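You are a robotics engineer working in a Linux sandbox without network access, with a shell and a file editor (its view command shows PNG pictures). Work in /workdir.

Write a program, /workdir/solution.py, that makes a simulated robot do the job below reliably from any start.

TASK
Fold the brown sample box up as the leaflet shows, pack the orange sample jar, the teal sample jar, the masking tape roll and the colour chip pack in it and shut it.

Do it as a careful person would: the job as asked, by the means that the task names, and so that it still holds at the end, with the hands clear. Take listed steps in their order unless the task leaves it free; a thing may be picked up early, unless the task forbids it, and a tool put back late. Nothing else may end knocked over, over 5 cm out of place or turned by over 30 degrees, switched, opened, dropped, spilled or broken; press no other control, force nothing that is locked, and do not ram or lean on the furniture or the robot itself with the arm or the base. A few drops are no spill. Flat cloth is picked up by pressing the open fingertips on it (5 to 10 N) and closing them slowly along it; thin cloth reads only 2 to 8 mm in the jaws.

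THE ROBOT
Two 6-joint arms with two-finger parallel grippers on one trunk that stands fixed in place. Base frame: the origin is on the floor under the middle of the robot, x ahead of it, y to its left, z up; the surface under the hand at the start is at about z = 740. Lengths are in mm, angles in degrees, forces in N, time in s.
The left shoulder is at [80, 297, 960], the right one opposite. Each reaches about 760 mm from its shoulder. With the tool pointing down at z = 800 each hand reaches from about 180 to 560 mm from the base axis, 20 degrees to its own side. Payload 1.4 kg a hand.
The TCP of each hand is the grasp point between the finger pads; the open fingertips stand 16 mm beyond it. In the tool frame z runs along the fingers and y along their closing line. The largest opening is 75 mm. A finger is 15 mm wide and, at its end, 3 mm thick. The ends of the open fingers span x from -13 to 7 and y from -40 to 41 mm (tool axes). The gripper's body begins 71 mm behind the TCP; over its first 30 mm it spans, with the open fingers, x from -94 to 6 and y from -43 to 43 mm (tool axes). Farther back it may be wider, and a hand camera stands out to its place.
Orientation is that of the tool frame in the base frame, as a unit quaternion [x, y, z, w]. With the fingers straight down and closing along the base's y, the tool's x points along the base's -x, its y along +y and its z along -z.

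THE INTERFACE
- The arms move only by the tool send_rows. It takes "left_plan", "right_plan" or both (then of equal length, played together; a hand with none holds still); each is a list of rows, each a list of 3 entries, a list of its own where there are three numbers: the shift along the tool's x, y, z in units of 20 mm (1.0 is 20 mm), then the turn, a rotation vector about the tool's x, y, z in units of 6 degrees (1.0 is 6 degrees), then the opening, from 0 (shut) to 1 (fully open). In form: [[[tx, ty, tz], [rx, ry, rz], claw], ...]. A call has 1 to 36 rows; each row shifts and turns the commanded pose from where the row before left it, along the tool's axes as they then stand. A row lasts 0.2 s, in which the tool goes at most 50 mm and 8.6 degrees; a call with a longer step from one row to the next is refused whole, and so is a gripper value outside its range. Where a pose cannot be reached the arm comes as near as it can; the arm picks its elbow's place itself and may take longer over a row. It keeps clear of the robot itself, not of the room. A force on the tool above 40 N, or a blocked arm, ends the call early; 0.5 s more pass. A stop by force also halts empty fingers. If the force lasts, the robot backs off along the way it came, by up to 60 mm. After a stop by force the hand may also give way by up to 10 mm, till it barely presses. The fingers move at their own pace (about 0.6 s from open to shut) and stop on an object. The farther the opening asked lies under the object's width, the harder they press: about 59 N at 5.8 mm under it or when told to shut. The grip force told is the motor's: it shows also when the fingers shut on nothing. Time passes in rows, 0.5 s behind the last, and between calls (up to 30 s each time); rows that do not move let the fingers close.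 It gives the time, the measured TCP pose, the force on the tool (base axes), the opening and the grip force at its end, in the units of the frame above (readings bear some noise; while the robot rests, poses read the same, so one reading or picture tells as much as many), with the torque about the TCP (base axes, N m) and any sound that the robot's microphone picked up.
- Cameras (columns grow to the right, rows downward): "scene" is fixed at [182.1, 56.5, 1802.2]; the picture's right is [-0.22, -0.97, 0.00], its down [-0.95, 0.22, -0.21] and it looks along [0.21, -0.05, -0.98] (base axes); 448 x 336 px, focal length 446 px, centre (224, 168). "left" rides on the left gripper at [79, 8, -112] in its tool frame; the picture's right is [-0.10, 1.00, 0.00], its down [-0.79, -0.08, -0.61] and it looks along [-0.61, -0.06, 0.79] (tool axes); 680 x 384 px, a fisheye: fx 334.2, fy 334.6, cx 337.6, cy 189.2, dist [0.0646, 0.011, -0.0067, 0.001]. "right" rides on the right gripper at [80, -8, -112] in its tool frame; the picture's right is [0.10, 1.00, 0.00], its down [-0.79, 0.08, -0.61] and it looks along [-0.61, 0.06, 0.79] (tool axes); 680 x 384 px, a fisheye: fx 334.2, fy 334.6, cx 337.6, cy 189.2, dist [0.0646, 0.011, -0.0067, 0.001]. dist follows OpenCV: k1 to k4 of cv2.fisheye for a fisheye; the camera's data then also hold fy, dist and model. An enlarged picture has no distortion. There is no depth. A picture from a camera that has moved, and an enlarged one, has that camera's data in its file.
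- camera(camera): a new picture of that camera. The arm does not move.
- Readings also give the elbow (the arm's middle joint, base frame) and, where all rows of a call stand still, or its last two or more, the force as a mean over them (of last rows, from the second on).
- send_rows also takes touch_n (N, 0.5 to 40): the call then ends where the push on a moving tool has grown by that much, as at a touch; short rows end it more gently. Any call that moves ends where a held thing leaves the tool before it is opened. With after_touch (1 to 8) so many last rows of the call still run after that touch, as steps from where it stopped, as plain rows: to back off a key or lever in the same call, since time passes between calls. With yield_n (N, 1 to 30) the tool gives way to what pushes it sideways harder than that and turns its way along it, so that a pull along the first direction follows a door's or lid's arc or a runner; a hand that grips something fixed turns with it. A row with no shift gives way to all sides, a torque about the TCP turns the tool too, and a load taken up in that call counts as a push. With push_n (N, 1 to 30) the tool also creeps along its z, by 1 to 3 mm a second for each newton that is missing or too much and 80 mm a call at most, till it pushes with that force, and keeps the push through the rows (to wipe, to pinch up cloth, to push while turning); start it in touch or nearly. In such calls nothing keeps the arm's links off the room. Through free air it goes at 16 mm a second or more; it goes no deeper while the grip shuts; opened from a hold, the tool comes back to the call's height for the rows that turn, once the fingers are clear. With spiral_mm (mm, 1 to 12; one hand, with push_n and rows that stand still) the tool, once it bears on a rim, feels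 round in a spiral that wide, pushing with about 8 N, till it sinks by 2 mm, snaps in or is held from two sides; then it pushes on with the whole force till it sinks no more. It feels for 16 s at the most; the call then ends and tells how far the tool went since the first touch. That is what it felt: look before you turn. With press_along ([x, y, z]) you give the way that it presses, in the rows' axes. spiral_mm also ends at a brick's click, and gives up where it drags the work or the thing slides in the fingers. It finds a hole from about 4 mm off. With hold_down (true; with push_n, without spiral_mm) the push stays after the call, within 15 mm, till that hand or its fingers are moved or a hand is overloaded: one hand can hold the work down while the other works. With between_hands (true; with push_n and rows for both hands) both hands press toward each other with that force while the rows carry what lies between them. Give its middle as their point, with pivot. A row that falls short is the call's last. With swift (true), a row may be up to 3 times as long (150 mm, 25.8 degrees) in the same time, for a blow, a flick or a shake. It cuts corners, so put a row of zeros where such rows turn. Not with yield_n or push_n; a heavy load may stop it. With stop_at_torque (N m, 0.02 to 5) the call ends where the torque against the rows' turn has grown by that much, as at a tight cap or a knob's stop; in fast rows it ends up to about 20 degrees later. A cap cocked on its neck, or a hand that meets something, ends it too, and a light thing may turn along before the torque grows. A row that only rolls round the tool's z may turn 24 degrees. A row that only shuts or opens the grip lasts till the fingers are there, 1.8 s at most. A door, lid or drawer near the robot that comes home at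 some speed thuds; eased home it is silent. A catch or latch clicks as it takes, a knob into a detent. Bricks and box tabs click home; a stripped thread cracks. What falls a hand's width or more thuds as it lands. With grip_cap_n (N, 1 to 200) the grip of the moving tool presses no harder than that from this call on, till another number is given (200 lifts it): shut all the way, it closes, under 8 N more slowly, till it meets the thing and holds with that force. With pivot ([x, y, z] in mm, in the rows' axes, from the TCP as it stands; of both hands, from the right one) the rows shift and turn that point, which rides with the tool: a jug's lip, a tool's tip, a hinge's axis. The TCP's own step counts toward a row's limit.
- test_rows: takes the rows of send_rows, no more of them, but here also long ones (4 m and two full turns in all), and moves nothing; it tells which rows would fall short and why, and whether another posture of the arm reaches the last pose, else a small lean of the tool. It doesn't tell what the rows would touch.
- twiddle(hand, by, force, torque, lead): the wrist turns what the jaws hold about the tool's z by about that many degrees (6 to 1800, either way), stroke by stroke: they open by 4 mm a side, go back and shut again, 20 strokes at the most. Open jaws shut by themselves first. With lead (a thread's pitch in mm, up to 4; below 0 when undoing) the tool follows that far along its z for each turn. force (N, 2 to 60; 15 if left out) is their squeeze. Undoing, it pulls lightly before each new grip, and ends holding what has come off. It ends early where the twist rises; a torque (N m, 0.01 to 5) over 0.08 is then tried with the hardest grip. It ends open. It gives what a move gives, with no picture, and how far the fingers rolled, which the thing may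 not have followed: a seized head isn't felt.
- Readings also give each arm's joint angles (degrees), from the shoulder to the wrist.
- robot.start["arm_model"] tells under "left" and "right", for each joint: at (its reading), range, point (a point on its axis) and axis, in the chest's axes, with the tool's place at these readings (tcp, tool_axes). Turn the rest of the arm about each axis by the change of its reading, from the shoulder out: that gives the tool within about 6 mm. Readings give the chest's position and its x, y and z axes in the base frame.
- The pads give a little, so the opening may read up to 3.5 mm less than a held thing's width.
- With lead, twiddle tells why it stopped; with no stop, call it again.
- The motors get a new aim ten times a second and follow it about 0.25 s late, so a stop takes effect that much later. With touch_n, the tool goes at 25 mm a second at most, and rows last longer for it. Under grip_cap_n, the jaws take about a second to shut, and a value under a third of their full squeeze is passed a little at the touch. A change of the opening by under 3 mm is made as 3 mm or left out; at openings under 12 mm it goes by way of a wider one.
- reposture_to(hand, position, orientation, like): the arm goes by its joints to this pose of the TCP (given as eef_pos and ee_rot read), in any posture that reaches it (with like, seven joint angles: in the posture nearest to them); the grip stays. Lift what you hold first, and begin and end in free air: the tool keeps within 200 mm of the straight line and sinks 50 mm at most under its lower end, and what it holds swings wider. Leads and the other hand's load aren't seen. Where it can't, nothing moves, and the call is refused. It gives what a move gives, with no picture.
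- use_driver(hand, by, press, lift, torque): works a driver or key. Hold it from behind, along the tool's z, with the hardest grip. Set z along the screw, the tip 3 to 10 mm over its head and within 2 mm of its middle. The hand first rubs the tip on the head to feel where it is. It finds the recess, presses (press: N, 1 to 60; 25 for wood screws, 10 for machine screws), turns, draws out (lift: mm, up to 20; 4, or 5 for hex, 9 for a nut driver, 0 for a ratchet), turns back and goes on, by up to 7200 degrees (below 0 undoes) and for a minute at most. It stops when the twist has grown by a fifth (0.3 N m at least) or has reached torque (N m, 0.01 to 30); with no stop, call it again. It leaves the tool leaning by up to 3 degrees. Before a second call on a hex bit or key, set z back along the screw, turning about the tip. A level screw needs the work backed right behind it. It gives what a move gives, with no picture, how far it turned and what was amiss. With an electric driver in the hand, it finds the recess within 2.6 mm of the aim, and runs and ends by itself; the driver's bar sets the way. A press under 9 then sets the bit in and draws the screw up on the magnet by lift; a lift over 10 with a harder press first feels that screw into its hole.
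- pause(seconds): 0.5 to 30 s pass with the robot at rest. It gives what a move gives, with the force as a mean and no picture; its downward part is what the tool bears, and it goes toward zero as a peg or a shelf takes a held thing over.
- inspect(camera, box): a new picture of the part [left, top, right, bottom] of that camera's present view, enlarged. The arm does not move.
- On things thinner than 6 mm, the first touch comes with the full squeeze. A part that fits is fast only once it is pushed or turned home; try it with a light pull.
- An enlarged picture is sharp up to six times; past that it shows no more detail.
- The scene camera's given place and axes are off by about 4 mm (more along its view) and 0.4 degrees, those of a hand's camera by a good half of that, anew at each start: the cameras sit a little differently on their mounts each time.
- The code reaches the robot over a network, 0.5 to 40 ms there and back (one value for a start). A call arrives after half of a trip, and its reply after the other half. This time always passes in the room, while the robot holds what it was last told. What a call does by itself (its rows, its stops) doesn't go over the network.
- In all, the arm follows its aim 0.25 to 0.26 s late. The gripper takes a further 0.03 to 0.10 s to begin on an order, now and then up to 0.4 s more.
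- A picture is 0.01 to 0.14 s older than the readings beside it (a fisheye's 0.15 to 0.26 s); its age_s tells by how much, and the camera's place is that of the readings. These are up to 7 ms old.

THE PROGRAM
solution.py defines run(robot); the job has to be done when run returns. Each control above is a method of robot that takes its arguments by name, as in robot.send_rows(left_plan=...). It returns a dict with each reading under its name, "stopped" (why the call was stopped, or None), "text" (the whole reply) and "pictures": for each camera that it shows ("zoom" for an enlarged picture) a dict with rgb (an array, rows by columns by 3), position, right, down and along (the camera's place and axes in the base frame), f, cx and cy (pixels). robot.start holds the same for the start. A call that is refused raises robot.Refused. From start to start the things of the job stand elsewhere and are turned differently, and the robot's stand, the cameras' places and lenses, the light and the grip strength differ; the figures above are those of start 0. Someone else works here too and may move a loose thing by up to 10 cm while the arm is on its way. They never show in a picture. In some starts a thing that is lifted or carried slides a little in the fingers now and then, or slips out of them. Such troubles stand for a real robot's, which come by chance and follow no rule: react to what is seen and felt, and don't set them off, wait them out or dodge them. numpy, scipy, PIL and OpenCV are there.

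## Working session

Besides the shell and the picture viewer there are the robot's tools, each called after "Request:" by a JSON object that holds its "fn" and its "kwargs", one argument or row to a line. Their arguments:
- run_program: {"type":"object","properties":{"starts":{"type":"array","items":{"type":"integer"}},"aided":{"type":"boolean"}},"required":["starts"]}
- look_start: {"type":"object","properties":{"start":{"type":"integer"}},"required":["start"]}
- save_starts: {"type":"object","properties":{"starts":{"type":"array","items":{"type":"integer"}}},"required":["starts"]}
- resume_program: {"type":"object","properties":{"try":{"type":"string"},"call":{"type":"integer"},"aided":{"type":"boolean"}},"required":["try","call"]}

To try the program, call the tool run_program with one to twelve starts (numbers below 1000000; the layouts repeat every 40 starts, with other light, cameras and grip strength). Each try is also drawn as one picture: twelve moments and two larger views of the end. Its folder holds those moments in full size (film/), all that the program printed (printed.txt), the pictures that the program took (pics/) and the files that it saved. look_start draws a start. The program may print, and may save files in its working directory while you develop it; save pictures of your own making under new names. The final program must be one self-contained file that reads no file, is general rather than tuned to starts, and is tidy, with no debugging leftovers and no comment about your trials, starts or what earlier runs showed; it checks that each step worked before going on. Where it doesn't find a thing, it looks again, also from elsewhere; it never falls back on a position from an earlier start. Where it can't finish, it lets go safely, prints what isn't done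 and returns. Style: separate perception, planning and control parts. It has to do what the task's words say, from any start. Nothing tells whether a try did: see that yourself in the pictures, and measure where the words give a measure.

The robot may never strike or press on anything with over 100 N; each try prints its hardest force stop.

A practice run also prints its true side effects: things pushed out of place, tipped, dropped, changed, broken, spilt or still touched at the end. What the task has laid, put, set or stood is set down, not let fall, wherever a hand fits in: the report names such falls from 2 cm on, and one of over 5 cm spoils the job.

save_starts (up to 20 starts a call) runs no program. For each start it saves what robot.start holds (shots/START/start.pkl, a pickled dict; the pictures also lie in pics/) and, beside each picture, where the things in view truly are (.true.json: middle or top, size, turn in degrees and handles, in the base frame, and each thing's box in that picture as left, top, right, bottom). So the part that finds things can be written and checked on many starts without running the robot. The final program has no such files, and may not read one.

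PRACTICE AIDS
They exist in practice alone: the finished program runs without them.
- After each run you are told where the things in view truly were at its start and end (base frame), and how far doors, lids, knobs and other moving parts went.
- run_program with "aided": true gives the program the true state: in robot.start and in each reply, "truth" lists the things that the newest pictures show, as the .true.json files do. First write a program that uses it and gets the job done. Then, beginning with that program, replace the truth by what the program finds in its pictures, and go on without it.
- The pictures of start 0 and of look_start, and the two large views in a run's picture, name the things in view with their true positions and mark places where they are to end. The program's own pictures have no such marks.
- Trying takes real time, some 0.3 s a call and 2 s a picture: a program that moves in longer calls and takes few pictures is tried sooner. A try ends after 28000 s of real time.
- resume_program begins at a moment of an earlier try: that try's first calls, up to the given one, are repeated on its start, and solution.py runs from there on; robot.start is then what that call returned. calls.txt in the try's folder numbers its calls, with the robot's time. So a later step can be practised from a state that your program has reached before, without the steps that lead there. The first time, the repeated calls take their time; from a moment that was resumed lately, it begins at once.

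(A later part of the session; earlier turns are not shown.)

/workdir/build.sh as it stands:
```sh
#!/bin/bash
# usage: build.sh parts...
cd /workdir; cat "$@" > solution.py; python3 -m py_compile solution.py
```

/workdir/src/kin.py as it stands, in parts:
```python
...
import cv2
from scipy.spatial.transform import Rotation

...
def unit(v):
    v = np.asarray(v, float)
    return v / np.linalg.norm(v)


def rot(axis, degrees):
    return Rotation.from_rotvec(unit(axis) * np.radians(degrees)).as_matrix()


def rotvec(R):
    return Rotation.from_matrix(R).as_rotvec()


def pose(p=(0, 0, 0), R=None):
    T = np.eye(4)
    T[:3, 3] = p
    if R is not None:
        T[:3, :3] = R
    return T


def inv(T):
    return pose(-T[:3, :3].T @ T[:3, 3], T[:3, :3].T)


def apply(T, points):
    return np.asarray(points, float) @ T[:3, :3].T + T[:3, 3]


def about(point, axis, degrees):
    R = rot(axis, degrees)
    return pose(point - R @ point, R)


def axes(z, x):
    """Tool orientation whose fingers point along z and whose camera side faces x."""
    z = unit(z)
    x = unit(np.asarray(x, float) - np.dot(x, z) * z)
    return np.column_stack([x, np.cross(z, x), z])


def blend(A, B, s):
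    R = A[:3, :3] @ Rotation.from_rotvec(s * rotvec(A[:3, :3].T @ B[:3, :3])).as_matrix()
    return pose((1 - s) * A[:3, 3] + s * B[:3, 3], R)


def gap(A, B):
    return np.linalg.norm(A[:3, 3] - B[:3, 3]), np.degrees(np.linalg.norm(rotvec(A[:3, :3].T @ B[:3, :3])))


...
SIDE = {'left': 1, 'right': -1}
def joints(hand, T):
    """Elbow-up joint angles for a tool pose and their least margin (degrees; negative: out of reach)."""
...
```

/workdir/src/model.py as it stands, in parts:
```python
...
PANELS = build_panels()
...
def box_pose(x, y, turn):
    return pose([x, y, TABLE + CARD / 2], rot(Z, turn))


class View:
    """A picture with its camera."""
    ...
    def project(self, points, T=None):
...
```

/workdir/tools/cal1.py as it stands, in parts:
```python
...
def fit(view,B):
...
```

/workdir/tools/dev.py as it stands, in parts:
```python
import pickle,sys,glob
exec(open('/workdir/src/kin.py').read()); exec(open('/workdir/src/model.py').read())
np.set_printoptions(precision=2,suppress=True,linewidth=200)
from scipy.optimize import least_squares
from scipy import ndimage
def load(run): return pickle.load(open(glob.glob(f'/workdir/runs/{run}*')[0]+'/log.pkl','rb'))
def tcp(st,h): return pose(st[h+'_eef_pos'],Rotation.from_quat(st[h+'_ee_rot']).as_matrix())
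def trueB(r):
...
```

View /workdir/tmp/a.png

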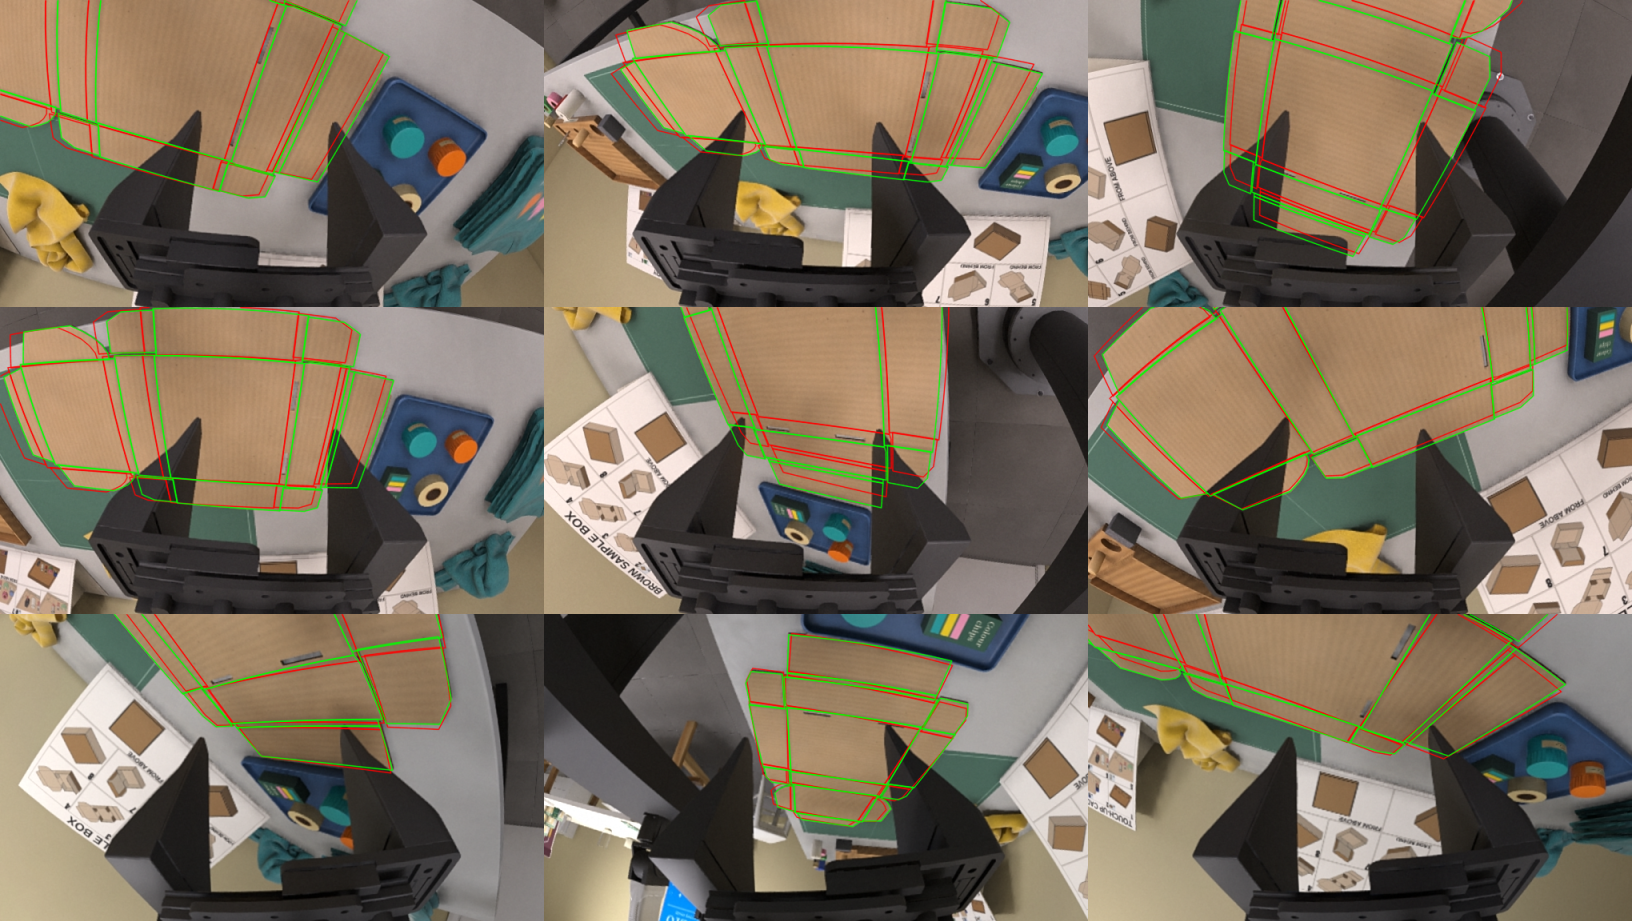

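```bash
cd /workdir; cat > tools/cal2.py <<'E'
exec(open('/workdir/tools/dev.py').read())
def chain(hand,q):
    s=SIDE[hand]
    P=np.array([[60,300*s,960],[80,300*s,960],[80,300*s,1224],[20,300*s,1469],[20,300*s,1543],[20,300*s,1543]],float)
    A=np.array([-s*Z,Y,Y,Y,-s*X,Y])
    T=np.eye(4);ps=[];ax=[]
    for p,a,t in zip(P,A,q):
        ps.append(apply(T,p));ax.append(T[:3,:3]@a);T=T@about(p,a,t)
    return T@pose([64,133.7*s,1543],axes(-s*Y,X)),np.array(ps),np.array(ax)
def grav(hand,q):
    T,p,a=chain(hand,q)
    ms=[(1.5,(p[1]+p[2])/2,1),(1.0,(p[2]+p[3])/2,2),(0.45,(p[3]+p[4])/2,3),(0.4,p[4],4),(0.7,apply(T,[-44,0,-95]),5)]
    return np.array([sum(m*np.cross((c-p[j])/1000,[0,0,-9.81])@a[j] for m,c,k in ms if k>=j) for j in range(6)])
def dT(x): return pose(x[:3],Rotation.from_rotvec(np.radians(x[3:6])).as_matrix())
if __name__=='__main__':
 for run in sys.argv[1:]:
  D=pickle.load(open(f'/workdir/tmp/cal_{run}.pkl','rb'))
  for h in ('right','left'):
    d=[x for x in D if x[0]==h and x[7]<2]
    Q=[joints(h,tcp(x[1],h))[0] for x in d]; M=[inv(tcp(x[1],h))@x[3] for x in d]; G=[grav(h,q) for q in Q]
    if h=='right': print('fk check',gap(chain(h,Q[0])[0],tcp(d[0][1],h)), M[0][:3,3], M[5][:3,3], G[0])
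    for mode in ('off','off+flex','off+gain','off+flex+gain'):
        def res(p):
            o=[]
            for x,q,m,g in zip(d,Q,M,G):
                qq=q+p[:6]
                if 'flex' in mode: qq=qq+p[12:18]*g
                if 'gain' in mode: qq=qq+p[18:24]*(q-np.mean(Q,0))/100
                T=about(np.array([450,-140,0.]),Z,p[26])@pose([p[24],p[25],0])@chain(h,qq)[0]@m@dT(p[6:12])
                # error of a point 200mm ahead and rotation
                k=np.array([0,0,280.])
                o+=[(apply(T,k)-apply(x[4],k))/0.5,np.degrees(rotvec(T[:3,:3].T@x[4][:3,:3]))/(0.2*max(x[7],0.5))]
            return np.r_[np.concatenate(o),p[:6]/3,p[6:9]/2,p[9:12]/0.3,p[12:18]/1,p[18:24]/2,p[24:26]/0.3,p[26]/0.3]
        r=least_squares(res,np.zeros(27));e=r.fun[:6*len(d)].reshape(-1,6)
        print(run,h,mode,len(d),'rms',(e[:,:3].std(0)*0.5),e[:,3:].std(0),'\n   off',r.x[:6],'mount',r.x[6:12],'flex',r.x[12:18],'gain',r.x[18:24])
E
python3 tools/cal2.py 006_start2 006_start15
```

```text
fk check (np.float64(6.810840299250321e-13), np.float64(1.7837836364069166e-14)) [  78.59   -8.34 -111.11] [  79.06   -8.7  -111.8 ] [ 0.    7.85  4.91  0.06 -0.18  0.  ]
006_start2 right off 19 rms [1.72 1.63 1.41] [2.66 2.39 3.  ] 
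   off [ 0.31 -0.69  1.15 -0.48  1.43 -1.39] mount [ 1.85  1.76  0.14  0.09 -0.3  -0.3 ] flex [-0. -0. -0. -0.  0. -0.] gain [-0. -0. -0. -0.  0.  0.]
006_start2 right off+flex 19 rms [1.52 1.67 1.31] [1.47 2.53 2.71] 
   off [ 0.28 -0.01  1.85 -0.16  1.47 -1.42] mount [ 2.08  1.33 -0.03  0.04 -0.3  -0.33] flex [ 0.   -0.01 -0.33  0.76 -1.71 -0.  ] gain [ 0. -0.  0.  0.  0.  0.]
006_start2 right off+gain 19 rms [1.42 1.45 1.24] [1.75 2.25 2.87] 
   off [ 0.28  0.13 -0.13  0.2   1.36 -1.42] mount [ 1.97  1.18 -0.03 -0.04 -0.3  -0.35] flex [-0. -0.  0.  0. -0. -0.] gain [-0.68  0.58  0.71 -0.71  0.92 -0.38]
006_start2 right off+flex+gain 19 rms [1.39 1.42 1.21] [1.72 2.22 2.91] 
   off [ 0.29  2.12 -1.23  0.08  1.34 -1.45] mount [ 1.98  1.56 -0.45 -0.03 -0.31 -0.35] flex [-0.   -0.22  0.25 -0.24  0.55  0.  ] gain [-0.74  3.45  0.66 -0.94  1.42 -0.38]
006_start2 left off 10 rms [1.55 1.6  1.57] [1.45 1.26 1.79] 
   off [-1.11  1.12 -1.72  3.19  0.1   0.81] mount [ 0.52 -2.65 -0.83 -0.13  0.02 -0.03] flex [ 0.  0. -0.  0. -0.  0.] gain [ 0. -0.  0. -0.  0. -0.]
006_start2 left off+flex 10 rms [0.89 1.44 1.61] [1.75 1.15 1.93] 
   off [-1.05  0.15  0.29  2.96  0.16  0.99] mount [ 0.55 -2.35 -0.99 -0.11 -0.01 -0.07] flex [ 0.    0.11 -0.44  1.24 -0.97  0.  ] gain [-0.  0.  0.  0. -0.  0.]
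006_start2 left off+gain 10 rms [0.83 1.43 1.57] [1.59 1.2  1.  ] 
   off [-1.09  1.58 -2.34  3.38  0.13  0.6 ] mount [ 0.81 -1.94 -1.57 -0.14 -0.04 -0.1 ] flex [-0. -0.  0.  0.  0.  0.] gain [-0.77  0.93  0.14 -1.57  0.32 -0.49]
006_start2 left off+flex+gain 10 rms [0.88 1.4  1.43] [1.29 1.15 0.93] 
   off [-1.06 -3.89 -2.69  3.6   0.16  0.59] mount [ 1.05 -2.07 -1.38 -0.17 -0.05 -0.12] flex [-0.    0.51  0.04 -0.38 -0.   -0.  ] gain [-0.93 -3.79  1.05 -1.44  0.04 -0.5 ]
fk check (np.float64(4.1382633578908315e-13), np.float64(3.088041928799453e-14)) [  80.51   -7.17 -111.59] [  80.76   -8.39 -111.9 ] [ 0.   11.49  5.05 -0.01  0.01 -0.  ]
006_start15 right off 21 rms [1.79 2.11 1.03] [2.05 2.15 2.99] 
   off [-0.77 -0.08 -0.41  2.42  0.06 -0.2 ] mount [ 2.28 -2.16 -1.34 -0.04  0.11 -0.14] flex [ 0.  0.  0. -0.  0.  0.] gain [-0. -0. -0. -0. -0.  0.]
006_start15 right off+flex 21 rms [1.32 2.02 0.98] [1.49 1.92 1.9 ] 
   off [-0.76  0.93  1.97  2.85  0.09 -0.4 ] mount [ 2.65 -2.94 -1.22 -0.14  0.03 -0.18] flex [-0.   -0.02 -0.75  1.51 -2.47 -0.  ] gain [ 0.  0. -0.  0.  0. -0.]
006_start15 right off+gain 21 rms [0.8  1.43 0.73] [1.87 1.62 2.62] 
   off [-0.7   1.67 -2.52  3.13 -0.11 -0.39] mount [ 2.74 -2.3  -3.41 -0.45  0.   -0.15] flex [-0. -0.  0.  0.  0. -0.] gain [-1.89  0.61  1.56 -0.41  1.24 -0.34]
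006_start15 right off+flex+gain 21 rms [0.8  1.42 0.73] [1.83 1.64 2.53] 
   off [-0.71  1.65 -1.49  3.06 -0.13 -0.4 ] mount [ 2.79 -2.24 -3.45 -0.45  0.01 -0.16] flex [ 0.    0.   -0.21  0.57  0.39 -0.  ] gain [-1.85  0.46  1.46  0.25  1.64 -0.35]
006_start15 left off 10 rms [0.71 1.4  1.54] [1.9  2.14 1.81] 
   off [ 0.02  0.04  0.4  -0.36  0.39 -1.86] mount [-2.06 -1.46  1.93 -0.12  0.08  0.21] flex [-0. -0.  0.  0.  0. -0.] gain [-0. -0.  0. -0. -0.  0.]
006_start15 left off+flex 10 rms [0.76 1.08 1.44] [1.8  2.32 1.49] 
   off [ 0.03 -1.42  3.34 -0.11  0.38 -1.79] mount [-1.96 -2.52  2.58 -0.2   0.12  0.23] flex [ 0.    0.13 -0.62  0.36  0.32  0.  ] gain [ 0. -0. -0.  0.  0.  0.]
006_start15 left off+gain 10 rms [0.77 1.16 1.3 ] [1.8  1.05 1.17] 
   off [ 0.03 -0.09  0.42 -0.3   0.36 -2.  ] mount [-2.22 -2.36  2.64 -0.19  0.18  0.3 ] flex [ 0. -0. -0. -0. -0.  0.] gain [-0.16  2.91  1.93  1.27 -0.37 -0.57]
006_start15 left off+flex+gain 10 rms [0.77 1.11 1.28] [1.8  1.05 1.15] 
   off [ 0.03 -2.99  2.31 -0.32  0.37 -1.97] mount [-2.14 -2.8   2.93 -0.22  0.18  0.3 ] flex [ 0.    0.26 -0.38  0.42  0.02  0.  ] gain [-0.19  0.36  1.93  1.64 -0.53 -0.57]
```

```bash
cd /workdir; cat > tools/cal3.py <<'E'
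exec(open('/workdir/tools/cal2.py').read().split("if __name__")[0])
for run in sys.argv[1:]:
  D=pickle.load(open(f'/workdir/tmp/cal_{run}.pkl','rb')); L=load(run)
  for h in ('right','left'):
    M=inv(tcp(L[0],h))@View(L[0]['pictures'][h]).T
    d0=[x for x in D if x[0]==h]
    Q0=np.array([joints(h,x[3]@inv(M))[0] for x in d0]); S0=np.sign(np.diff(Q0,axis=0,prepend=Q0[:1]*0+joints(h,tcp(L[0],h))[0]))
    E0=np.array([joints(h,x[2])[0] for x in d0])-Q0
    k=[i for i,x in enumerate(d0) if x[7]<2 and i>0]; d=[d0[i] for i in k];Q=Q0[k];S=S0[k];E=E0[k];G=[grav(h,q) for q in Q]
    print(M[:3,3],'cmd-q rms',E.std(0),E.mean(0), 'dir',(E*S).mean(0))
    for mode in ('off','off+flex','off+back','off+flex+back','off+flex+err'):
        def res(p):
            o=[]
            for x,q,s,g,e in zip(d,Q,S,G,E):
                qq=q+p[:6]
                if 'flex' in mode: qq=qq+p[12:18]*g
                if 'back' in mode: qq=qq+p[18:24]*s
                if 'err' in mode: qq=qq+p[18:24]*e
                T=about(np.array([450,-140,0.]),Z,p[26])@pose([p[24],p[25],0])@chain(h,qq)[0]@M@dT(p[6:12])
                k=np.array([0,0,280.])
                o+=[(apply(T,k)-apply(x[4],k))/0.5,np.degrees(rotvec(T[:3,:3].T@x[4][:3,:3]))/(0.2*max(x[7],0.5))]
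            return np.r_[np.concatenate(o),p[:6]/3,p[6:9]/2,p[9:12]/0.3,p[12:18]/0.4,p[18:24]/0.5,p[24:26]/0.3,p[26]/0.3]
        r=least_squares(res,np.zeros(27));e=r.fun[:6*len(d)].reshape(-1,6)
        print(run,h,mode,len(d),'rms',(e[:,:3].std(0)*0.5),e[:,3:].std(0),'off',r.x[:6],'\n        mount',r.x[6:12],'flex',r.x[12:18],'back',r.x[18:24])
E
python3 tools/cal3.py 006_start2 006_start15
```

```text
[  79.11   -8.66 -111.85] cmd-q rms [0.3  1.19 0.92 0.71 0.8  0.69] [ 0.06 -0.03  0.01 -0.08  0.07 -0.1 ] dir [0.18 1.   0.68 0.51 0.52 0.65]
006_start2 right off 18 rms [1.71 1.64 1.42] [2.59 2.31 3.11] off [ 0.31 -0.65  1.16 -0.54  1.41 -1.4 ] 
        mount [ 1.78  2.07 -0.1   0.14 -0.26 -0.33] flex [ 0. -0.  0. -0.  0.  0.] back [ 0. -0. -0. -0. -0. -0.]
006_start2 right off+flex 18 rms [1.49 1.66 1.29] [1.44 2.58 2.76] off [ 0.29 -0.02  1.89 -0.06  1.49 -1.45] 
        mount [ 2.    1.22  0.06  0.05 -0.24 -0.33] flex [ 0.   -0.   -0.37  0.87 -1.43 -0.  ] back [ 0.  0.  0. -0.  0.  0.]
006_start2 right off+back 18 rms [1.25 1.54 1.28] [1.99 2.5  2.28] off [ 0.25 -0.29  0.34  0.05  1.3  -1.43] 
        mount [ 1.73  1.01  0.55  0.04 -0.34 -0.39] flex [ 0. -0.  0. -0.  0.  0.] back [-0.12  0.01  0.05 -0.25 -0.05 -0.32]
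006_start2 right off+flex+back 18 rms [1.15 1.44 1.29] [1.51 2.31 1.97] off [ 0.28 -0.1   0.77  0.11  1.41 -1.45] 
        mount [ 1.73  1.09  0.31  0.01 -0.31 -0.36] flex [-0.    0.01 -0.17  0.61 -1.45 -0.  ] back [-0.12  0.    0.02 -0.21 -0.12 -0.31]
006_start2 right off+flex+err 18 rms [1.03 0.85 1.21] [1.73 2.2  1.89] off [ 0.42 -0.12  0.36 -0.02  1.55 -1.48] 
        mount [ 1.74  1.8   0.53  0.01 -0.18 -0.27] flex [-0.    0.   -0.05  0.48 -1.39 -0.  ] back [-0.63 -0.07 -0.24 -0.62 -0.08 -0.45]
[  79.84    7.81 -112.13] cmd-q rms [0.29 1.1  0.9  0.79 0.76 0.74] [ 0.01  0.18 -0.29  0.22  0.12 -0.03] dir [0.13 0.14 0.27 0.75 0.56 0.72]
006_start2 left off 9 rms [1.25 1.71 1.48] [1.23 1.33 1.51] off [-1.1   1.57 -2.17  3.3   0.14  0.87] 
        mount [ 0.34 -1.47 -1.57 -0.17  0.   -0.03] flex [-0. -0.  0.  0. -0.  0.] back [ 0. -0. -0.  0. -0. -0.]
006_start2 left off+flex 9 rms [0.84 1.56 1.4 ] [1.53 1.17 1.5 ] off [-1.07  1.53  0.48  3.24  0.14  0.97] 
        mount [ 0.53 -2.18 -0.91 -0.21 -0.04 -0.08] flex [-0.    0.01 -0.56  1.26 -0.21 -0.  ] back [-0.  0.  0. -0.  0.  0.]
006_start2 left off+back 9 rms [0.94 1.23 1.45] [1.08 0.87 0.96] off [-1.07  1.69 -1.92  2.93  0.16  0.76] 
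        mount [ 0.92  0.12 -2.57 -0.24  0.01 -0.06] flex [-0. -0.  0. -0.  0. -0.] back [-0.17  0.03  0.02 -0.17 -0.08 -0.38]
006_start2 left off+flex+back 9 rms [0.77 1.17 1.22] [1.05 0.8  0.89] off [-1.08  3.8   0.34  3.08  0.16  0.67] 
        mount [ 1.26 -0.49 -2.25 -0.28 -0.04 -0.12] flex [ 0.   -0.17 -0.53  0.75 -0.05  0.  ] back [-0.19  0.12  0.04 -0.12 -0.12 -0.38]
006_start2 left off+flex+err 9 rms [0.86 1.16 1.24] [1.57 0.63 1.1 ] off [-1.1   1.64  0.33  3.12  0.11  0.81] 
        mount [ 0.53 -1.68 -1.3  -0.25 -0.03 -0.07] flex [-0.   -0.01 -0.47  0.69  0.24 -0.  ] back [-0.4  -0.06  0.06 -0.05  0.02 -0.31]
[  80.99   -7.18 -111.68] cmd-q rms [0.33 1.07 0.89 0.75 0.73 0.96] [-0.01  0.18  0.03 -0.3   0.12 -0.19] dir [0.22 0.92 0.46 0.38 0.63 0.8 ]
006_start15 right off 20 rms [1.82 2.12 1.07] [2.05 2.12 2.98] off [-0.75 -0.   -0.58  2.54  0.04 -0.22] 
        mount [ 2.4  -2.52 -1.25 -0.06  0.07 -0.09] flex [-0.  0.  0. -0. -0.  0.] back [-0. -0. -0.  0.  0. -0.]
006_start15 right off+flex 20 rms [1.29 2.01 0.97] [1.44 1.88 1.94] off [-0.75  0.93  1.75  2.96  0.06 -0.39] 
        mount [ 2.73 -3.37 -1.   -0.16  0.02 -0.15] flex [ 0.   -0.02 -0.73  1.44 -2.12  0.  ] back [ 0.  0.  0.  0. -0. -0.]
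006_start15 right off+back 20 rms [1.31 1.39 0.61] [1.92 2.24 2.35] off [-0.68  0.75 -1.85  3.23  0.03 -0.18] 
        mount [ 2.74 -3.6  -0.87 -0.23  0.1  -0.09] flex [ 0. -0.  0.  0. -0. -0.] back [-0.29 -0.    0.17 -0.15  0.05 -0.2 ]
006_start15 right off+flex+back 20 rms [0.94 1.09 0.7 ] [1.55 1.55 1.89] off [-0.63  1.27 -0.54  2.94  0.14 -0.27] 
        mount [ 2.74 -2.58 -1.91 -0.24  0.08 -0.11] flex [ 0.   -0.02 -0.3   0.85 -2.4   0.  ] back [-0.31 -0.05  0.08 -0.07 -0.11 -0.21]
006_start15 right off+flex+err 20 rms [1.11 1.38 0.74] [1.58 1.86 1.62] off [-0.71  0.98  1.03  2.87  0.1  -0.31] 
        mount [ 2.85 -3.45 -1.67 -0.16  0.05 -0.13] flex [ 0.   -0.01 -0.6   1.29 -2.03  0.  ] back [-0.63 -0.11 -0.05 -0.09  0.11 -0.22]
[  79.4     8.01 -112.05] cmd-q rms [0.31 1.43 0.88 0.76 0.64 0.65] [ 0.18 -0.58 -0.17  0.13  0.15 -0.07] dir [ 0.23  0.45  0.03 -0.04  0.24  0.65]
006_start15 left off 9 rms [0.71 1.43 1.41] [1.78 2.37 1.58] off [ 0.07  0.19  0.29 -0.33  0.44 -1.67] 
        mount [-2.15 -1.01  1.77 -0.17  0.12  0.25] flex [ 0. -0.  0.  0. -0. -0.] back [ 0.  0.  0. -0. -0. -0.]
006_start15 left off+flex 9 rms [0.8  1.11 1.27] [1.7  2.51 1.35] off [ 0.09 -0.53  3.07 -0.07  0.46 -1.62] 
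        mount [-2.05 -2.18  2.4  -0.23  0.13  0.25] flex [ 0.    0.06 -0.59  0.37  0.19 -0.  ] back [ 0.  0. -0. -0.  0. -0.]
006_start15 left off+back 9 rms [0.54 1.01 1.18] [1.74 1.39 1.63] off [ 0.1   0.21  0.69 -0.91  0.39 -1.69] 
        mount [-2.63 -0.06  1.25 -0.13  0.21  0.35] flex [-0. -0. -0. -0.  0. -0.] back [-0.03  0.03  0.31  0.47  0.15 -0.4 ]
006_start15 left off+flex+back 9 rms [0.7  0.74 0.93] [1.57 1.36 1.1 ] off [ 0.11 -2.07  4.89 -0.58  0.44 -1.67] 
        mount [-2.26 -1.54  2.07 -0.22  0.13  0.26] flex [ 0.    0.2  -0.87  0.53  0.53 -0.  ] back [-0.03 -0.14  0.16  0.35  0.13 -0.38]
006_start15 left off+flex+err 9 rms [0.5  0.55 0.69] [0.94 1.5  0.7 ] off [ 0.25  1.23 -0.76 -0.3   0.72 -1.54] 
        mount [-2.07 -1.52  1.5  -0.27 -0.01  0.14] flex [ 0.   -0.09  0.18  0.19  0.35 -0.  ] back [-0.39 -0.05  0.32  0.15 -0.04 -0.57]
```

```bash
cd /workdir
cat > tools/kp.py <<'E'
exec(open('/workdir/tools/cal2.py').read().split("if __name__")[0])
for run in sys.argv[1:]:
  L=load(run)
  for h in ('right','left'):
    E=[];Tau=[]
    for r in L[1:]:
        if h+'_eef_pos' in r and r['aim']:
            T=tcp(r,h);q=joints(h,T)[0];_,p,a=chain(h,q)
            J=np.c_[np.cross(a,(T[:3,3]-p)/1000),a]
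            Tau.append(J@np.r_[r[h+'_ft_force'],r[h+'_torque']]);E.append(np.radians(joints(h,r['aim'][h])[0]-q))
    E=np.array(E);Tau=np.array(Tau)
    print(run,h,len(E),[np.round(np.polyfit(E[:,j],Tau[:,j],1),2) for j in range(6)],[round(np.corrcoef(E[:,j],Tau[:,j])[0,1],2) for j in range(6)])
E
python3 tools/kp.py 006_start2 006_start15
```

```text
006_start2 right 35 [array([-3.5 ,  0.04]), array([13.84,  0.13]), array([-74.05,   0.06]), array([69.69,  0.36]), array([-5.47,  0.  ]), array([-3.78,  0.  ])] [np.float64(-0.04), np.float64(0.59), np.float64(-0.86), np.float64(0.79), np.float64(-0.37), np.float64(-0.28)]
006_start2 left 35 [array([-55.34,   0.03]), array([8.79, 0.09]), array([-58.23,   0.14]), array([26.83,  0.2 ]), array([6.25, 0.02]), array([-4.52, -0.01])] [np.float64(-0.5), np.float64(0.17), np.float64(-0.58), np.float64(0.32), np.float64(0.4), np.float64(-0.27)]
006_start15 right 35 [array([-15.66,   0.04]), array([15.46, -0.01]), array([-76.64,  -0.03]), array([42.78,  0.37]), array([-1.08, -0.02]), array([-4.17,  0.03])] [np.float64(-0.23), np.float64(0.5), np.float64(-0.88), np.float64(0.58), np.float64(-0.09), np.float64(-0.46)]
006_start15 left 35 [array([-8.39,  0.04]), array([-0.97,  0.08]), array([-70.59,  -0.09]), array([50.26, -0.08]), array([-3.53,  0.  ]), array([-5.7,  0. ])] [np.float64(-0.17), np.float64(-0.03), np.float64(-0.85), np.float64(0.63), np.float64(-0.29), np.float64(-0.38)]
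```

```bash
cd /workdir; cat >> src/kin.py <<'E'


def chain(hand, q):
    """Tool pose for six joint angles."""
    s = SIDE[hand]
    points = np.array([[60, 300 * s, 960], [80, 300 * s, 960], [80, 300 * s, 1224], [20, 300 * s, 1469],
                       [20, 300 * s, 1543], [20, 300 * s, 1543]], float)
    T = np.eye(4)
    for point, axis, angle in zip(points, (-s * Z, Y, Y, Y, -s * X, Y), q):
        T = T @ about(point, axis, angle)
    return T @ pose([64, 133.7 * s, 1543], axes(-s * Y, X))


def nudge(x):
    """Small pose from three shifts (mm) and three turns (degrees)."""
    return pose(x[:3], Rotation.from_rotvec(np.radians(x[3:6])).as_matrix())
E
python3 - <<'E'
s=open('/workdir/src/kin.py').read()
s=s.replace('''def rot(axis, degrees):
    return Rotation.from_rotvec(unit(axis) * np.radians(degrees)).as_matrix()''','''def rot(axis, degrees):
    return cv2.Rodrigues(unit(axis) * np.radians(degrees))[0]''')
s=s.replace("Rotation.from_rotvec(np.radians(x[3:6])).as_matrix()","cv2.Rodrigues(np.radians(np.array(x[3:6], float)))[0]")
s=s.replace("from scipy.spatial","from scipy import ndimage\nfrom scipy.optimize import least_squares\nfrom scipy.spatial")
open('/workdir/src/kin.py','w').write(s)
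c=open('/workdir/tools/cal1.py').read()
open('/workdir/exp/flatfit.py','w').write('\n'+c[c.index('half='):c.index("if __name__")])
E
cat > src/ctl1.py <<'E'

import pickle, time
np.set_printoptions(precision=1, suppress=True, linewidth=200)
HANDS = ('left', 'right')
LAG = np.array([0.2, 1.0, 0.65, 0.55, 0.55, 0.7])
DOWN = axes(-Z, -X)


class Rig:
    """Goals are true tool poses."""
    def __init__(self, robot):
        self.robot, self.log = robot, []
        self.offset = {h: np.zeros(6) for h in HANDS}
        self.take(robot.start)
        self.aim = {h: self.read(h) for h in HANDS}
        self.claw = {h: min(1.0, self.last[h + '_width'] / 75) for h in HANDS}
        self.goal = {h: self.at(h) for h in HANDS}
        self.trim = {h: np.zeros(6) for h in HANDS}

    def take(self, reply):
        if 'left_eef_pos' in reply:
            self.last = {k: v for k, v in reply.items() if k != 'pictures'}
        if 'truth' in reply:
            self.truth = {t['name'].replace('brown sample box ', ''): t for t in reply['truth']}
        st = {k: pickle.loads(pickle.dumps(getattr(self, k))) for k in ('aim', 'goal', 'trim', 'claw', 'offset') if hasattr(self, k)}
        self.log.append(dict(reply, state=self.last, **st))
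        return reply

    def read(self, hand):
        return pose(self.last[hand + '_eef_pos'], Rotation.from_quat(self.last[hand + '_ee_rot']).as_matrix())

    def at(self, hand):
        return chain(hand, joints(hand, self.read(hand))[0] + self.offset[hand])

    def rows(self, plans, **options):
        n = max(len(p) for p in plans.values())
        for i in range(0, n, 36):
            args = {}
            for h, p in plans.items():
                p = p + [p[-1]] * (n - len(p))
                out = []
                for T, claw in p[i:i + 36]:
                    D = inv(self.aim[h]) @ T
                    out.append([(D[:3, 3] / 20).tolist(), (np.degrees(rotvec(D[:3, :3])) / 6).tolist(), float(claw)])
                    self.aim[h], self.claw[h] = T, claw
                args[h + '_plan'] = out
            r = self.take(self.robot.send_rows(**args, **options))
            if r['stopped']:
                print('STOP', r['stopped'])
                break
        return r

    def path(self, hand, goals, claw=None, step=25, turn=5, lead=1.0):
        A, c, out = self.goal[hand], self.claw[hand] if claw is None else claw, []
        q0 = joints(hand, A)[0]
        worst = 99
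        for G in goals:
            if isinstance(G, tuple):
                G, c = G
            d, a = gap(A, G)
            n = max(1, int(np.ceil(max(d / step, a / turn))))
            for i in range(n):
                q, m = joints(hand, blend(A, G, (i + 1) / n))
                worst = min(worst, m)
                if lead:
                    self.trim[hand] = np.clip(self.trim[hand] + 2 * (q - q0), -lead * LAG, lead * LAG)
                out.append((chain(hand, q - self.offset[hand] + self.trim[hand]), c))
                q0 = q
            A = G
        self.goal[hand] = A
        if worst < 0:
            print('UNREACHABLE', hand, worst, q)
        return out

    def go(self, hand, goals, claw=None, step=25, turn=5, lead=1.0, **options):
        return self.rows({hand: self.path(hand, goals, claw, step, turn, lead)}, **options)

    def settle(self, hand, tol=1.0, tries=4):
        for _ in range(tries):
            if gap(self.at(hand), self.goal[hand])[0] < tol:
                break
            q = joints(hand, self.goal[hand])[0]
            e = q - joints(hand, self.at(hand))[0]
            lag = joints(hand, self.aim[hand])[0] - joints(hand, self.read(hand))[0]
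            self.trim[hand] = np.where(abs(e) > 0.08, np.sign(e) * np.maximum(0.85 * LAG, np.sign(e) * lag), 0.5 * lag)
            self.rows({hand: [(chain(hand, q - self.offset[hand] + self.trim[hand]), self.claw[hand])] * 2})

    def show(self, tag, hand):
        T, A = self.at(hand), self.goal[hand]
        print(tag, hand[0], 't', self.last['t'], 'at', T[:3, 3], 'off', T[:3, 3] - A[:3, 3], 'rot', np.degrees(rotvec(T[:3, :3] @ A[:3, :3].T)),
              'F', np.array(self.last[hand + '_ft_force']), 'w', self.last[hand + '_width'], self.last[hand + '_finger_force'], self.last['text'].split('sound')[1][:60] if 'sound' in self.last['text'] else '')

    def look(self, camera):
        return View(self.take(self.robot.camera(camera=camera))['pictures'][camera])

    def zoom(self, point, half=150):
        c = self.scene.project(np.array(point, float))
        w = half * self.scene.f[0] / np.linalg.norm(self.scene.T[:3, 3] - point)
        box = np.array([c[0] - w, c[1] - 0.75 * w, c[0] + w, c[1] + 0.75 * w])
        box[[0, 2]] -= min(0, box[0]) + max(0, box[2] - 448)
        box[[1, 3]] -= min(0, box[1]) + max(0, box[3] - 336)
        return View(self.take(self.robot.inspect(camera='scene', box=[float(b) for b in box]))['pictures']['zoom'])

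    def angles(self):
        print('   ', {n: t['now'] for n, t in self.truth.items() if 'now' in t and abs(t['now']) > 0.5}, [(t['centre'], t['yaw'], t['tilt']) for n, t in self.truth.items() if n == 'brown sample box'])

    def dump(self):
        pickle.dump(self.log, open('log.pkl', 'wb'))


def tip_pose(tip, R, y=0.0):
    return pose(np.asarray(tip, float) - R @ np.array([0, y, 16.0]), R)
E
cat > exp/e3.py <<'E'

def run(robot):
    g = Rig(robot)
    g.scene = View(robot.start['pictures']['scene'])
    b=g.truth['brown sample box']; B=box_pose(*b['centre'][:2],b['yaw']-180)
    for h in ('right','left'):
        M=inv(g.read(h))@View(robot.start['pictures'][h]).T
        data=[]
        if h=='right': poses=[pose(apply(B,[u,v,z]),rot(Z,a)@DOWN) for u,v,z,a in ((-20,0,150,0),(0,30,110,50),(-20,-60,120,-40),(0,-20,100,90))]
        else: poses=[pose(apply(B,[u,v,z]),rot(Z,-50)@rot(Y,-t)@rot(Z,a)@DOWN) for u,v,z,a,t in ((-20,100,150,0,5),(0,60,130,50,20),(-20,70,120,-40,15),(0,60,110,90,25))]
        for T in poses:
            g.go(h,[T,T,T]); g.show('cal',h); g.settle(h); g.show('  settled',h); v=g.look(h); Tc,n,e,sd=fit(v,B); print(n,e,sd)
            data.append((joints(h,v.T@inv(M))[0],Tc,sd))
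        def res(p):
            o=[]
            for q,Tc,sd in data:
                T=chain(h,q+p[:6])@M@nudge(p[6:]);k=np.array([0,0,280.])
                o+=[(apply(T,k)-apply(Tc,k))/1,np.degrees(rotvec(T[:3,:3].T@Tc[:3,:3]))/(0.2+0.2*sd)]
            return np.r_[np.concatenate(o),p[:6]/2,p[6:9]/1.5,p[9:]/0.25]
        r=least_squares(res,np.zeros(12)); print(h,'offset',np.round(r.x,2).tolist(),r.fun.std())
        g.offset[h]=r.x[:6]; g.goal[h]=g.at(h)
        if h=='right':
            g.go(h,[tip_pose(apply(B,[0,-40,20]),DOWN)],claw=0); g.settle(h)
            for z in (10,5,0,-5,-10,-15,-20,-30):
                g.go(h,[tip_pose(apply(B,[0,-40,z+1.5]),DOWN)]*3); g.show('z%d'%z,h)
            g.zoom(apply(B,[0,-40,20])); g.angles()
            for d in (5,10,15,20,30):
                g.go(h,[tip_pose(apply(B,[0,-40-d,-20]),DOWN)]*3); g.show('v%d'%d,h)
            g.zoom(apply(B,[0,-40,20])); g.angles()
            g.go(h,[tip_pose(apply(B,[0,-70,30]),DOWN),pose([300,-330,900],DOWN)],claw=0)
            g.go(h,[g.goal[h]],claw=1)
            g.look('scene'); b=g.truth['brown sample box']; B=box_pose(*b['centre'][:2],b['yaw']-180)
    g.go('left',[pose([300,200,900],DOWN)])
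    g.dump()
E
./build.sh src/kin.py src/model.py exp/flatfit.py src/ctl1.py exp/e3.py
python3 - <<'E'
import json,pickle,numpy as np
for s in range(40):
    th={}
    for c in ['scene','left','right']:
        for t in json.load(open(f'/workdir/shots/{s}/pics/000_{c}.true.json'))['things']:
            if 'shirt' in t['name'] and t['centre'][2]!=792: continue
            th[t['name']]=t
    b=th['brown sample box'];sh=th.get('folded teal t-shirt',{'centre':[np.nan]*3})['centre']
    it=np.mean([th[n]['centre'] for n in ('orange sample jar','teal sample jar','masking tape roll','colour chip pack')],0)
    print(s,'edge',sh[0]-217,'shirty',sh[1],'box',b['centre'][:2],(b['yaw'])%360-180,'items',it[:2],th['teal sample jar']['yaw']+90,end=' | ' if s%2==0 else '\n')
E
```

```text
0 edge 197.0 shirty 478.0 box [478.0, -85.0] 25.0 items [479. 262.] 0.0 | 1 edge 197.0 shirty 278.0 box [389.0, -294.0] 19.0 items [385.25  34.75] 17.0
2 edge 297.0 shirty 478.0 box [454.0, -108.0] -6.0 items [469.5  208.75] -4.0 | 3 edge nan shirty nan box [326.0, -279.0] -3.0 items [332.5 109. ] -2.0
4 edge 247.0 shirty 428.0 box [468.0, -188.0] -4.0 items [415.75 176.75] -5.0 | 5 edge 347.0 shirty 428.0 box [521.0, -169.0] -13.0 items [574.5 197. ] 5.0
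6 edge nan shirty nan box [419.0, -106.0] 6.0 items [373.5  211.25] 14.0 | 7 edge 297.0 shirty 428.0 box [455.0, -166.0] 18.0 items [529. 204.] 0.0
8 edge 197.0 shirty 378.0 box [350.0, -208.0] 26.0 items [367.25 139.  ] 11.0 | 9 edge 297.0 shirty 428.0 box [432.0, -161.0] 20.0 items [510.5 191.5] 9.0
10 edge nan shirty nan box [484.0, -261.0] 19.0 items [532.    48.75] -6.0 | 11 edge 197.0 shirty 328.0 box [372.0, -251.0] 3.0 items [399.   76.5] 4.0
12 edge 347.0 shirty 378.0 box [488.0, -213.0] 5.0 items [536.75 156.5 ] -1.0 | 13 edge nan shirty nan box [294.0, -129.0] 7.0 items [357.5 176.5] 4.0
14 edge 247.0 shirty 428.0 box [449.0, -163.0] 21.0 items [505.5 159.5] -9.0 | 15 edge 297.0 shirty 378.0 box [446.0, -169.0] -7.0 items [507.  111.5] -9.0
16 edge 197.0 shirty 428.0 box [423.0, -177.0] 13.0 items [426.5  181.75] -10.0 | 17 edge 147.0 shirty 478.0 box [404.0, -114.0] 9.0 items [352.  191.5] 3.0
18 edge nan shirty nan box [348.0, -145.0] 29.0 items [397.5 169. ] 3.0 | 19 edge 197.0 shirty 428.0 box [432.0, -148.0] -1.0 items [439.  180.5] -9.0
20 edge 147.0 shirty 278.0 box [290.0, -302.0] 21.0 items [379.5  23.5] 16.0 | 21 edge 197.0 shirty 328.0 box [396.0, -242.0] -23.0 items [370.25  95.5 ] 5.0
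22 edge 247.0 shirty 428.0 box [435.0, -171.0] -14.0 items [526.5 172. ] 4.0 | 23 edge 197.0 shirty 328.0 box [381.0, -243.0] 16.0 items [431.75  84.  ] -17.0
24 edge 297.0 shirty 378.0 box [518.0, -185.0] -3.0 items [475. 131.] 6.0 | 25 edge 197.0 shirty 328.0 box [427.0, -257.0] 3.0 items [380.5  83.5] 5.0
26 edge 247.0 shirty 328.0 box [404.0, -240.0] -8.0 items [483.5  56.5] 0.0 | 27 edge 247.0 shirty 378.0 box [437.0, -205.0] 7.0 items [416.   118.25] 22.0
28 edge 147.0 shirty 428.0 box [358.0, -108.0] 5.0 items [416.25 188.  ] -13.0 | 29 edge 297.0 shirty 328.0 box [472.0, -229.0] 15.0 items [492.5  87.5] -12.0
30 edge 297.0 shirty 328.0 box [528.0, -240.0] -23.0 items [559.75  73.75] -29.0 | 31 edge nan shirty nan box [369.0, -204.0] 16.0 items [413.5 110. ] 2.0
32 edge 197.0 shirty 328.0 box [399.0, -224.0] 6.0 items [428.5   87.25] 14.0 | 33 edge 197.0 shirty 478.0 box [386.0, -114.0] 13.0 items [444.75 221.5 ] 17.0
34 edge 297.0 shirty 378.0 box [512.0, -189.0] -7.0 items [544.75 126.  ] 9.0 | 35 edge 247.0 shirty 378.0 box [460.0, -199.0] 0.0 items [420.5   93.75] 8.0
36 edge 297.0 shirty 428.0 box [465.0, -118.0] 6.0 items [493.5 180.5] -1.0 | 37 edge nan shirty nan box [344.0, -171.0] 34.0 items [401.5  140.75] 4.0
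38 edge 247.0 shirty 478.0 box [419.0, -127.0] -9.0 items [422.25 216.75] 11.0 | 39 edge 247.0 shirty 428.0 box [379.0, -160.0] 3.0 items [457.25 186.  ] -14.0
```

Request:
{"fn": "run_program", "kwargs": {
  "starts": [17],
  "aided": true
}}

```text
start 17: the program ran to its end; ended at 81 s after 57 calls; force stops 0; side effects: none; picture: runs/007_start17/film.png
truly, at the start (base frame, mm): brown sample box middle [404.0, -114.0, 741.0], turned -171.0 degrees; orange sample jar middle [305.0, 228.0, 759.0], turned -87.0 degrees; brown sample box inside top [404.0, -115.0, 743.0], turned -171.0 degrees; teal sample jar middle [309.0, 152.0, 759.0], turned -87.0 degrees; masking tape roll middle [395.0, 231.0, 753.0], turned -177.0 degrees; colour chip pack middle [399.0, 155.0, 753.0], turned -87.0 degrees; brown sample box right front ear middle [270.0, -21.0, 741.0], turned to -0.0 degrees (shut 90.0, open 0.0); picking tray middle [355.0, 193.0, 747.0], turned -87.0 degrees; brown sample box right side middle [287.0, -132.0, 741.0], turned to -0.0 degrees (shut 90.0, open 0.0); brown sample box front wall middle [386.0, -2.0, 741.0], turned to -0.0 degrees (shut 90.0, open 0.0); brown sample box wall top middle [382.0, 28.0, 741.0], turned to 0.0 degrees (shut 90.0, open 0.0); brown sample box inner wall middle [377.0, 57.0, 741.0], turned to 0.0 degrees (shut 90.0, open 0.0); folded teal t-shirt middle [364.0, 478.0, 792.0], turned -90.0 degrees; brown sample box right back ear middle [305.0, -243.0, 741.0], turned to 0.0 degrees (shut 90.0, open 0.0); folded teal t-shirt middle [377.0, 477.0, 771.0], turned -89.0 degrees; folded teal t-shirt middle [368.0, 480.0, 750.0], turned -91.0 degrees
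truly, at the end (base frame, mm): brown sample box middle [407.0, -122.0, 741.0], turned -171.0 degrees; orange sample jar middle [305.0, 228.0, 759.0], turned -87.0 degrees; brown sample box inside top [407.0, -123.0, 743.0], turned -171.0 degrees; teal sample jar middle [309.0, 152.0, 759.0], turned -87.0 degrees; masking tape roll middle [395.0, 231.0, 753.0], turned -177.0 degrees; colour chip pack middle [399.0, 155.0, 753.0], turned -87.0 degrees; picking tray middle [355.0, 193.0, 747.0], turned -87.0 degrees; brown sample box right lid wing middle [335.0, -360.0, 742.0], turned to 0.0 degrees (shut 90.0, open 0.0); brown sample box right back ear middle [307.0, -251.0, 742.0], turned to 0.0 degrees (shut 90.0, open 0.0); brown sample box lid middle [441.0, -340.0, 741.0], turned to -0.0 degrees (shut 90.0, open 0.0); brown sample box back wall middle [424.0, -233.0, 741.0], turned to 0.0 degrees (shut 90.0, open 0.0); brown sample box inner wall middle [380.0, 49.0, 741.0], turned to -0.0 degrees (shut 90.0, open 0.0); brown sample box right side middle [290.0, -140.0, 742.0], turned to 0.0 degrees (shut 90.0, open 0.0); brown sample box wall top middle [385.0, 20.0, 741.0], turned to -0.0 degrees (shut 90.0, open 0.0); brown sample box lid flap middle [457.0, -442.0, 741.0], turned to 0.0 degrees (shut 90.0, open 0.0); brown sample box front wall middle [389.0, -10.0, 741.0], turned to -0.0 degrees (shut 90.0, open 0.0)
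truly, parts that move: brown sample box right front ear turns from 90 (shut) to 0 (open) degrees: -0 at the start, -0 to -0 on the way, 0 at the end; brown sample box right side turns from 90 (shut) to 0 (open) degrees: -0 at the start, -0 to -0 on the way, 0 at the end; brown sample box front wall turns from 90 (shut) to 0 (open) degrees: -0 at the start, -0 to -0 on the way, -0 at the end; brown sample box wall top turns from 90 (shut) to 0 (open) degrees: 0 at the start, 0 to 0 on the way, -0 at the end; brown sample box inner wall turns from 90 (shut) to 0 (open) degrees: 0 at the start, 0 to 0 on the way, -0 at the end; brown sample box right back ear turns from 90 (shut) to 0 (open) degrees: 0 at the start, 0 to 0 on the way, 0 at the end; brown sample box back wall turns from 90 (shut) to 0 (open) degrees: -0 at the start, -0 to -0 on the way, 0 at the end; brown sample box left side turns from 90 (shut) to 0 (open) degrees: -0 at the start, -0 to -0 on the way, 0 at the end
0.2 -0.5  0. ] F [ 0.6 -0.1  2. ] w 0.0 43.8 
z0 r t 31.1 at [ 412.3 -152.7  760.9] off [2.1 0.8 1.9] rot [ 0.1 -0.4  0.1] F [-0.7  0.2  2.3] w 0.0 44.1 
z-5 r t 32.3 at [ 412.6 -152.   757.8] off [2.4 1.5 3.8] rot [ 0.1 -0.4  0.1] F [0.5 0.1 5.4] w 0.0 44.0 
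z-10 r t 33.4 at [ 412.6 -152.2  757.5] off [2.4 1.3 8.5] rot [ 0.1 -0.4  0.1] F [0.1 0.6 7.8] w 0.0 43.8 
z-15 r t 34.5 at [ 412.6 -152.2  757.3] off [ 2.4  1.3 13.3] rot [ 0.2 -0.4 -0.1] F [-0.5 -0.4  8.9] w 0.0 43.7 
z-20 r t 35.7 at [ 412.6 -152.4  757. ] off [ 2.4  1.1 18. ] rot [ 0.2 -0.4 -0.1] F [-0.2  0.2 10.6] w 0.0 43.7 
z-30 r t 36.8 at [ 412.7 -152.9  756.3] off [ 2.5  0.7 27.3] rot [ 0.4 -0.3 -0.2] F [-2.6 -1.5 17.3] w 0.0 43.7 
    {} [([404.0, -114.0, 741.0], -171.0, 0)]
v5 r t 38.0 at [ 413.1 -153.3  757.4] off [ 2.1  5.2 19.9] rot [ 0.9 -0.3 -0.1] F [1.6 2.5 7.2] w 0.0 43.5 
v10 r t 39.1 at [ 413.4 -154.1  757.4] off [ 1.6  9.3 19.9] rot [ 1.5 -0.1  0.1] F [2.5 1.9 8.2] w 0.0 43.1 
v15 r t 40.2 at [ 413.7 -154.7  757.3] off [ 1.1 13.7 19.8] rot [ 2.6 -0.   0. ] F [2.2 3.3 7.3] w 0.0 43.8 
v20 r t 41.4 at [ 414.4 -156.5  757.4] off [ 1.  16.8 19.9] rot [ 3.6 -0.   0.2] F [3.4 4.7 7.9] w 0.0 43.7 
v30 r t 42.5 at [ 416.5 -162.5  757.1] off [ 1.6 20.7 19.6] rot [4.7 0.1 0.5] F [2.5 5.3 8. ] w 0.0 44.2 
    {} [([407.0, -120.0, 741.0], -171.0, 0)]
cal l t 50.2 at [371.2 -25.5 892.6] off [-0.4  0.9  1.1] rot [-0.   0.1 -0.4] F [-3.2  4.  -1. ] w 74.9 0.1 
  settled l t 53.9 at [371.3 -24.9 890.3] off [-0.3  1.5 -1.2] rot [0.3 0.2 0.4] F [ 0.3  1.  -2.2] w 74.9 0.1 
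92 0.10834968552014757 0.6947953574913973
cal l t 57.2 at [396.3 -61.1 864.2] off [-1.3  1.6 -7.3] rot [ 0.6  0.8 -0. ] F [ 6.2 -5.3 -0.4] w 74.9 0.0 
  settled l t 59.1 at [397.4 -63.  871.5] off [-0.2 -0.3  0. ] rot [ 0.   0.1 -0.1] F [ 1.2 -0.4 -2.7] w 74.9 0.1 
158 0.10338474754955995 0.7111139600253353
cal l t 64.0 at [376.4 -55.5 855. ] off [ 0.1  0.5 -6.5] rot [0.5 0.5 0.1] F [ 4.8 -6.2 -0.3] w 74.9 0.0 
  settled l t 67.7 at [377.1 -56.2 861.9] off [ 0.8 -0.2  0.4] rot [-0.1 -0.   0.1] F [-4.7  4.1  0.2] w 74.9 0.1 
94 0.06459174321844043 0.7643503013001122
cal l t 74.2 at [394.9 -63.1 845.2] off [-2.7 -0.4 -6.3] rot [ 0.7  0.7 -0.1] F [ 3.9 -3.6 -1. ] w 74.9 0.0 
  settled l t 77.9 at [397.5 -63.9 852.5] off [-0.1 -1.2  1. ] rot [0. 0. 0.] F [ 1.1 -0.9  0.8] w 74.9 0.1 
89 0.09981106234038523 1.2235968199709988
left offset [-1.12, 3.56, -3.97, 4.21, 0.29, -5.04, -1.39, 2.19, -0.14, 0.06, -0.07, 0.15] 1.0549119302292174
```

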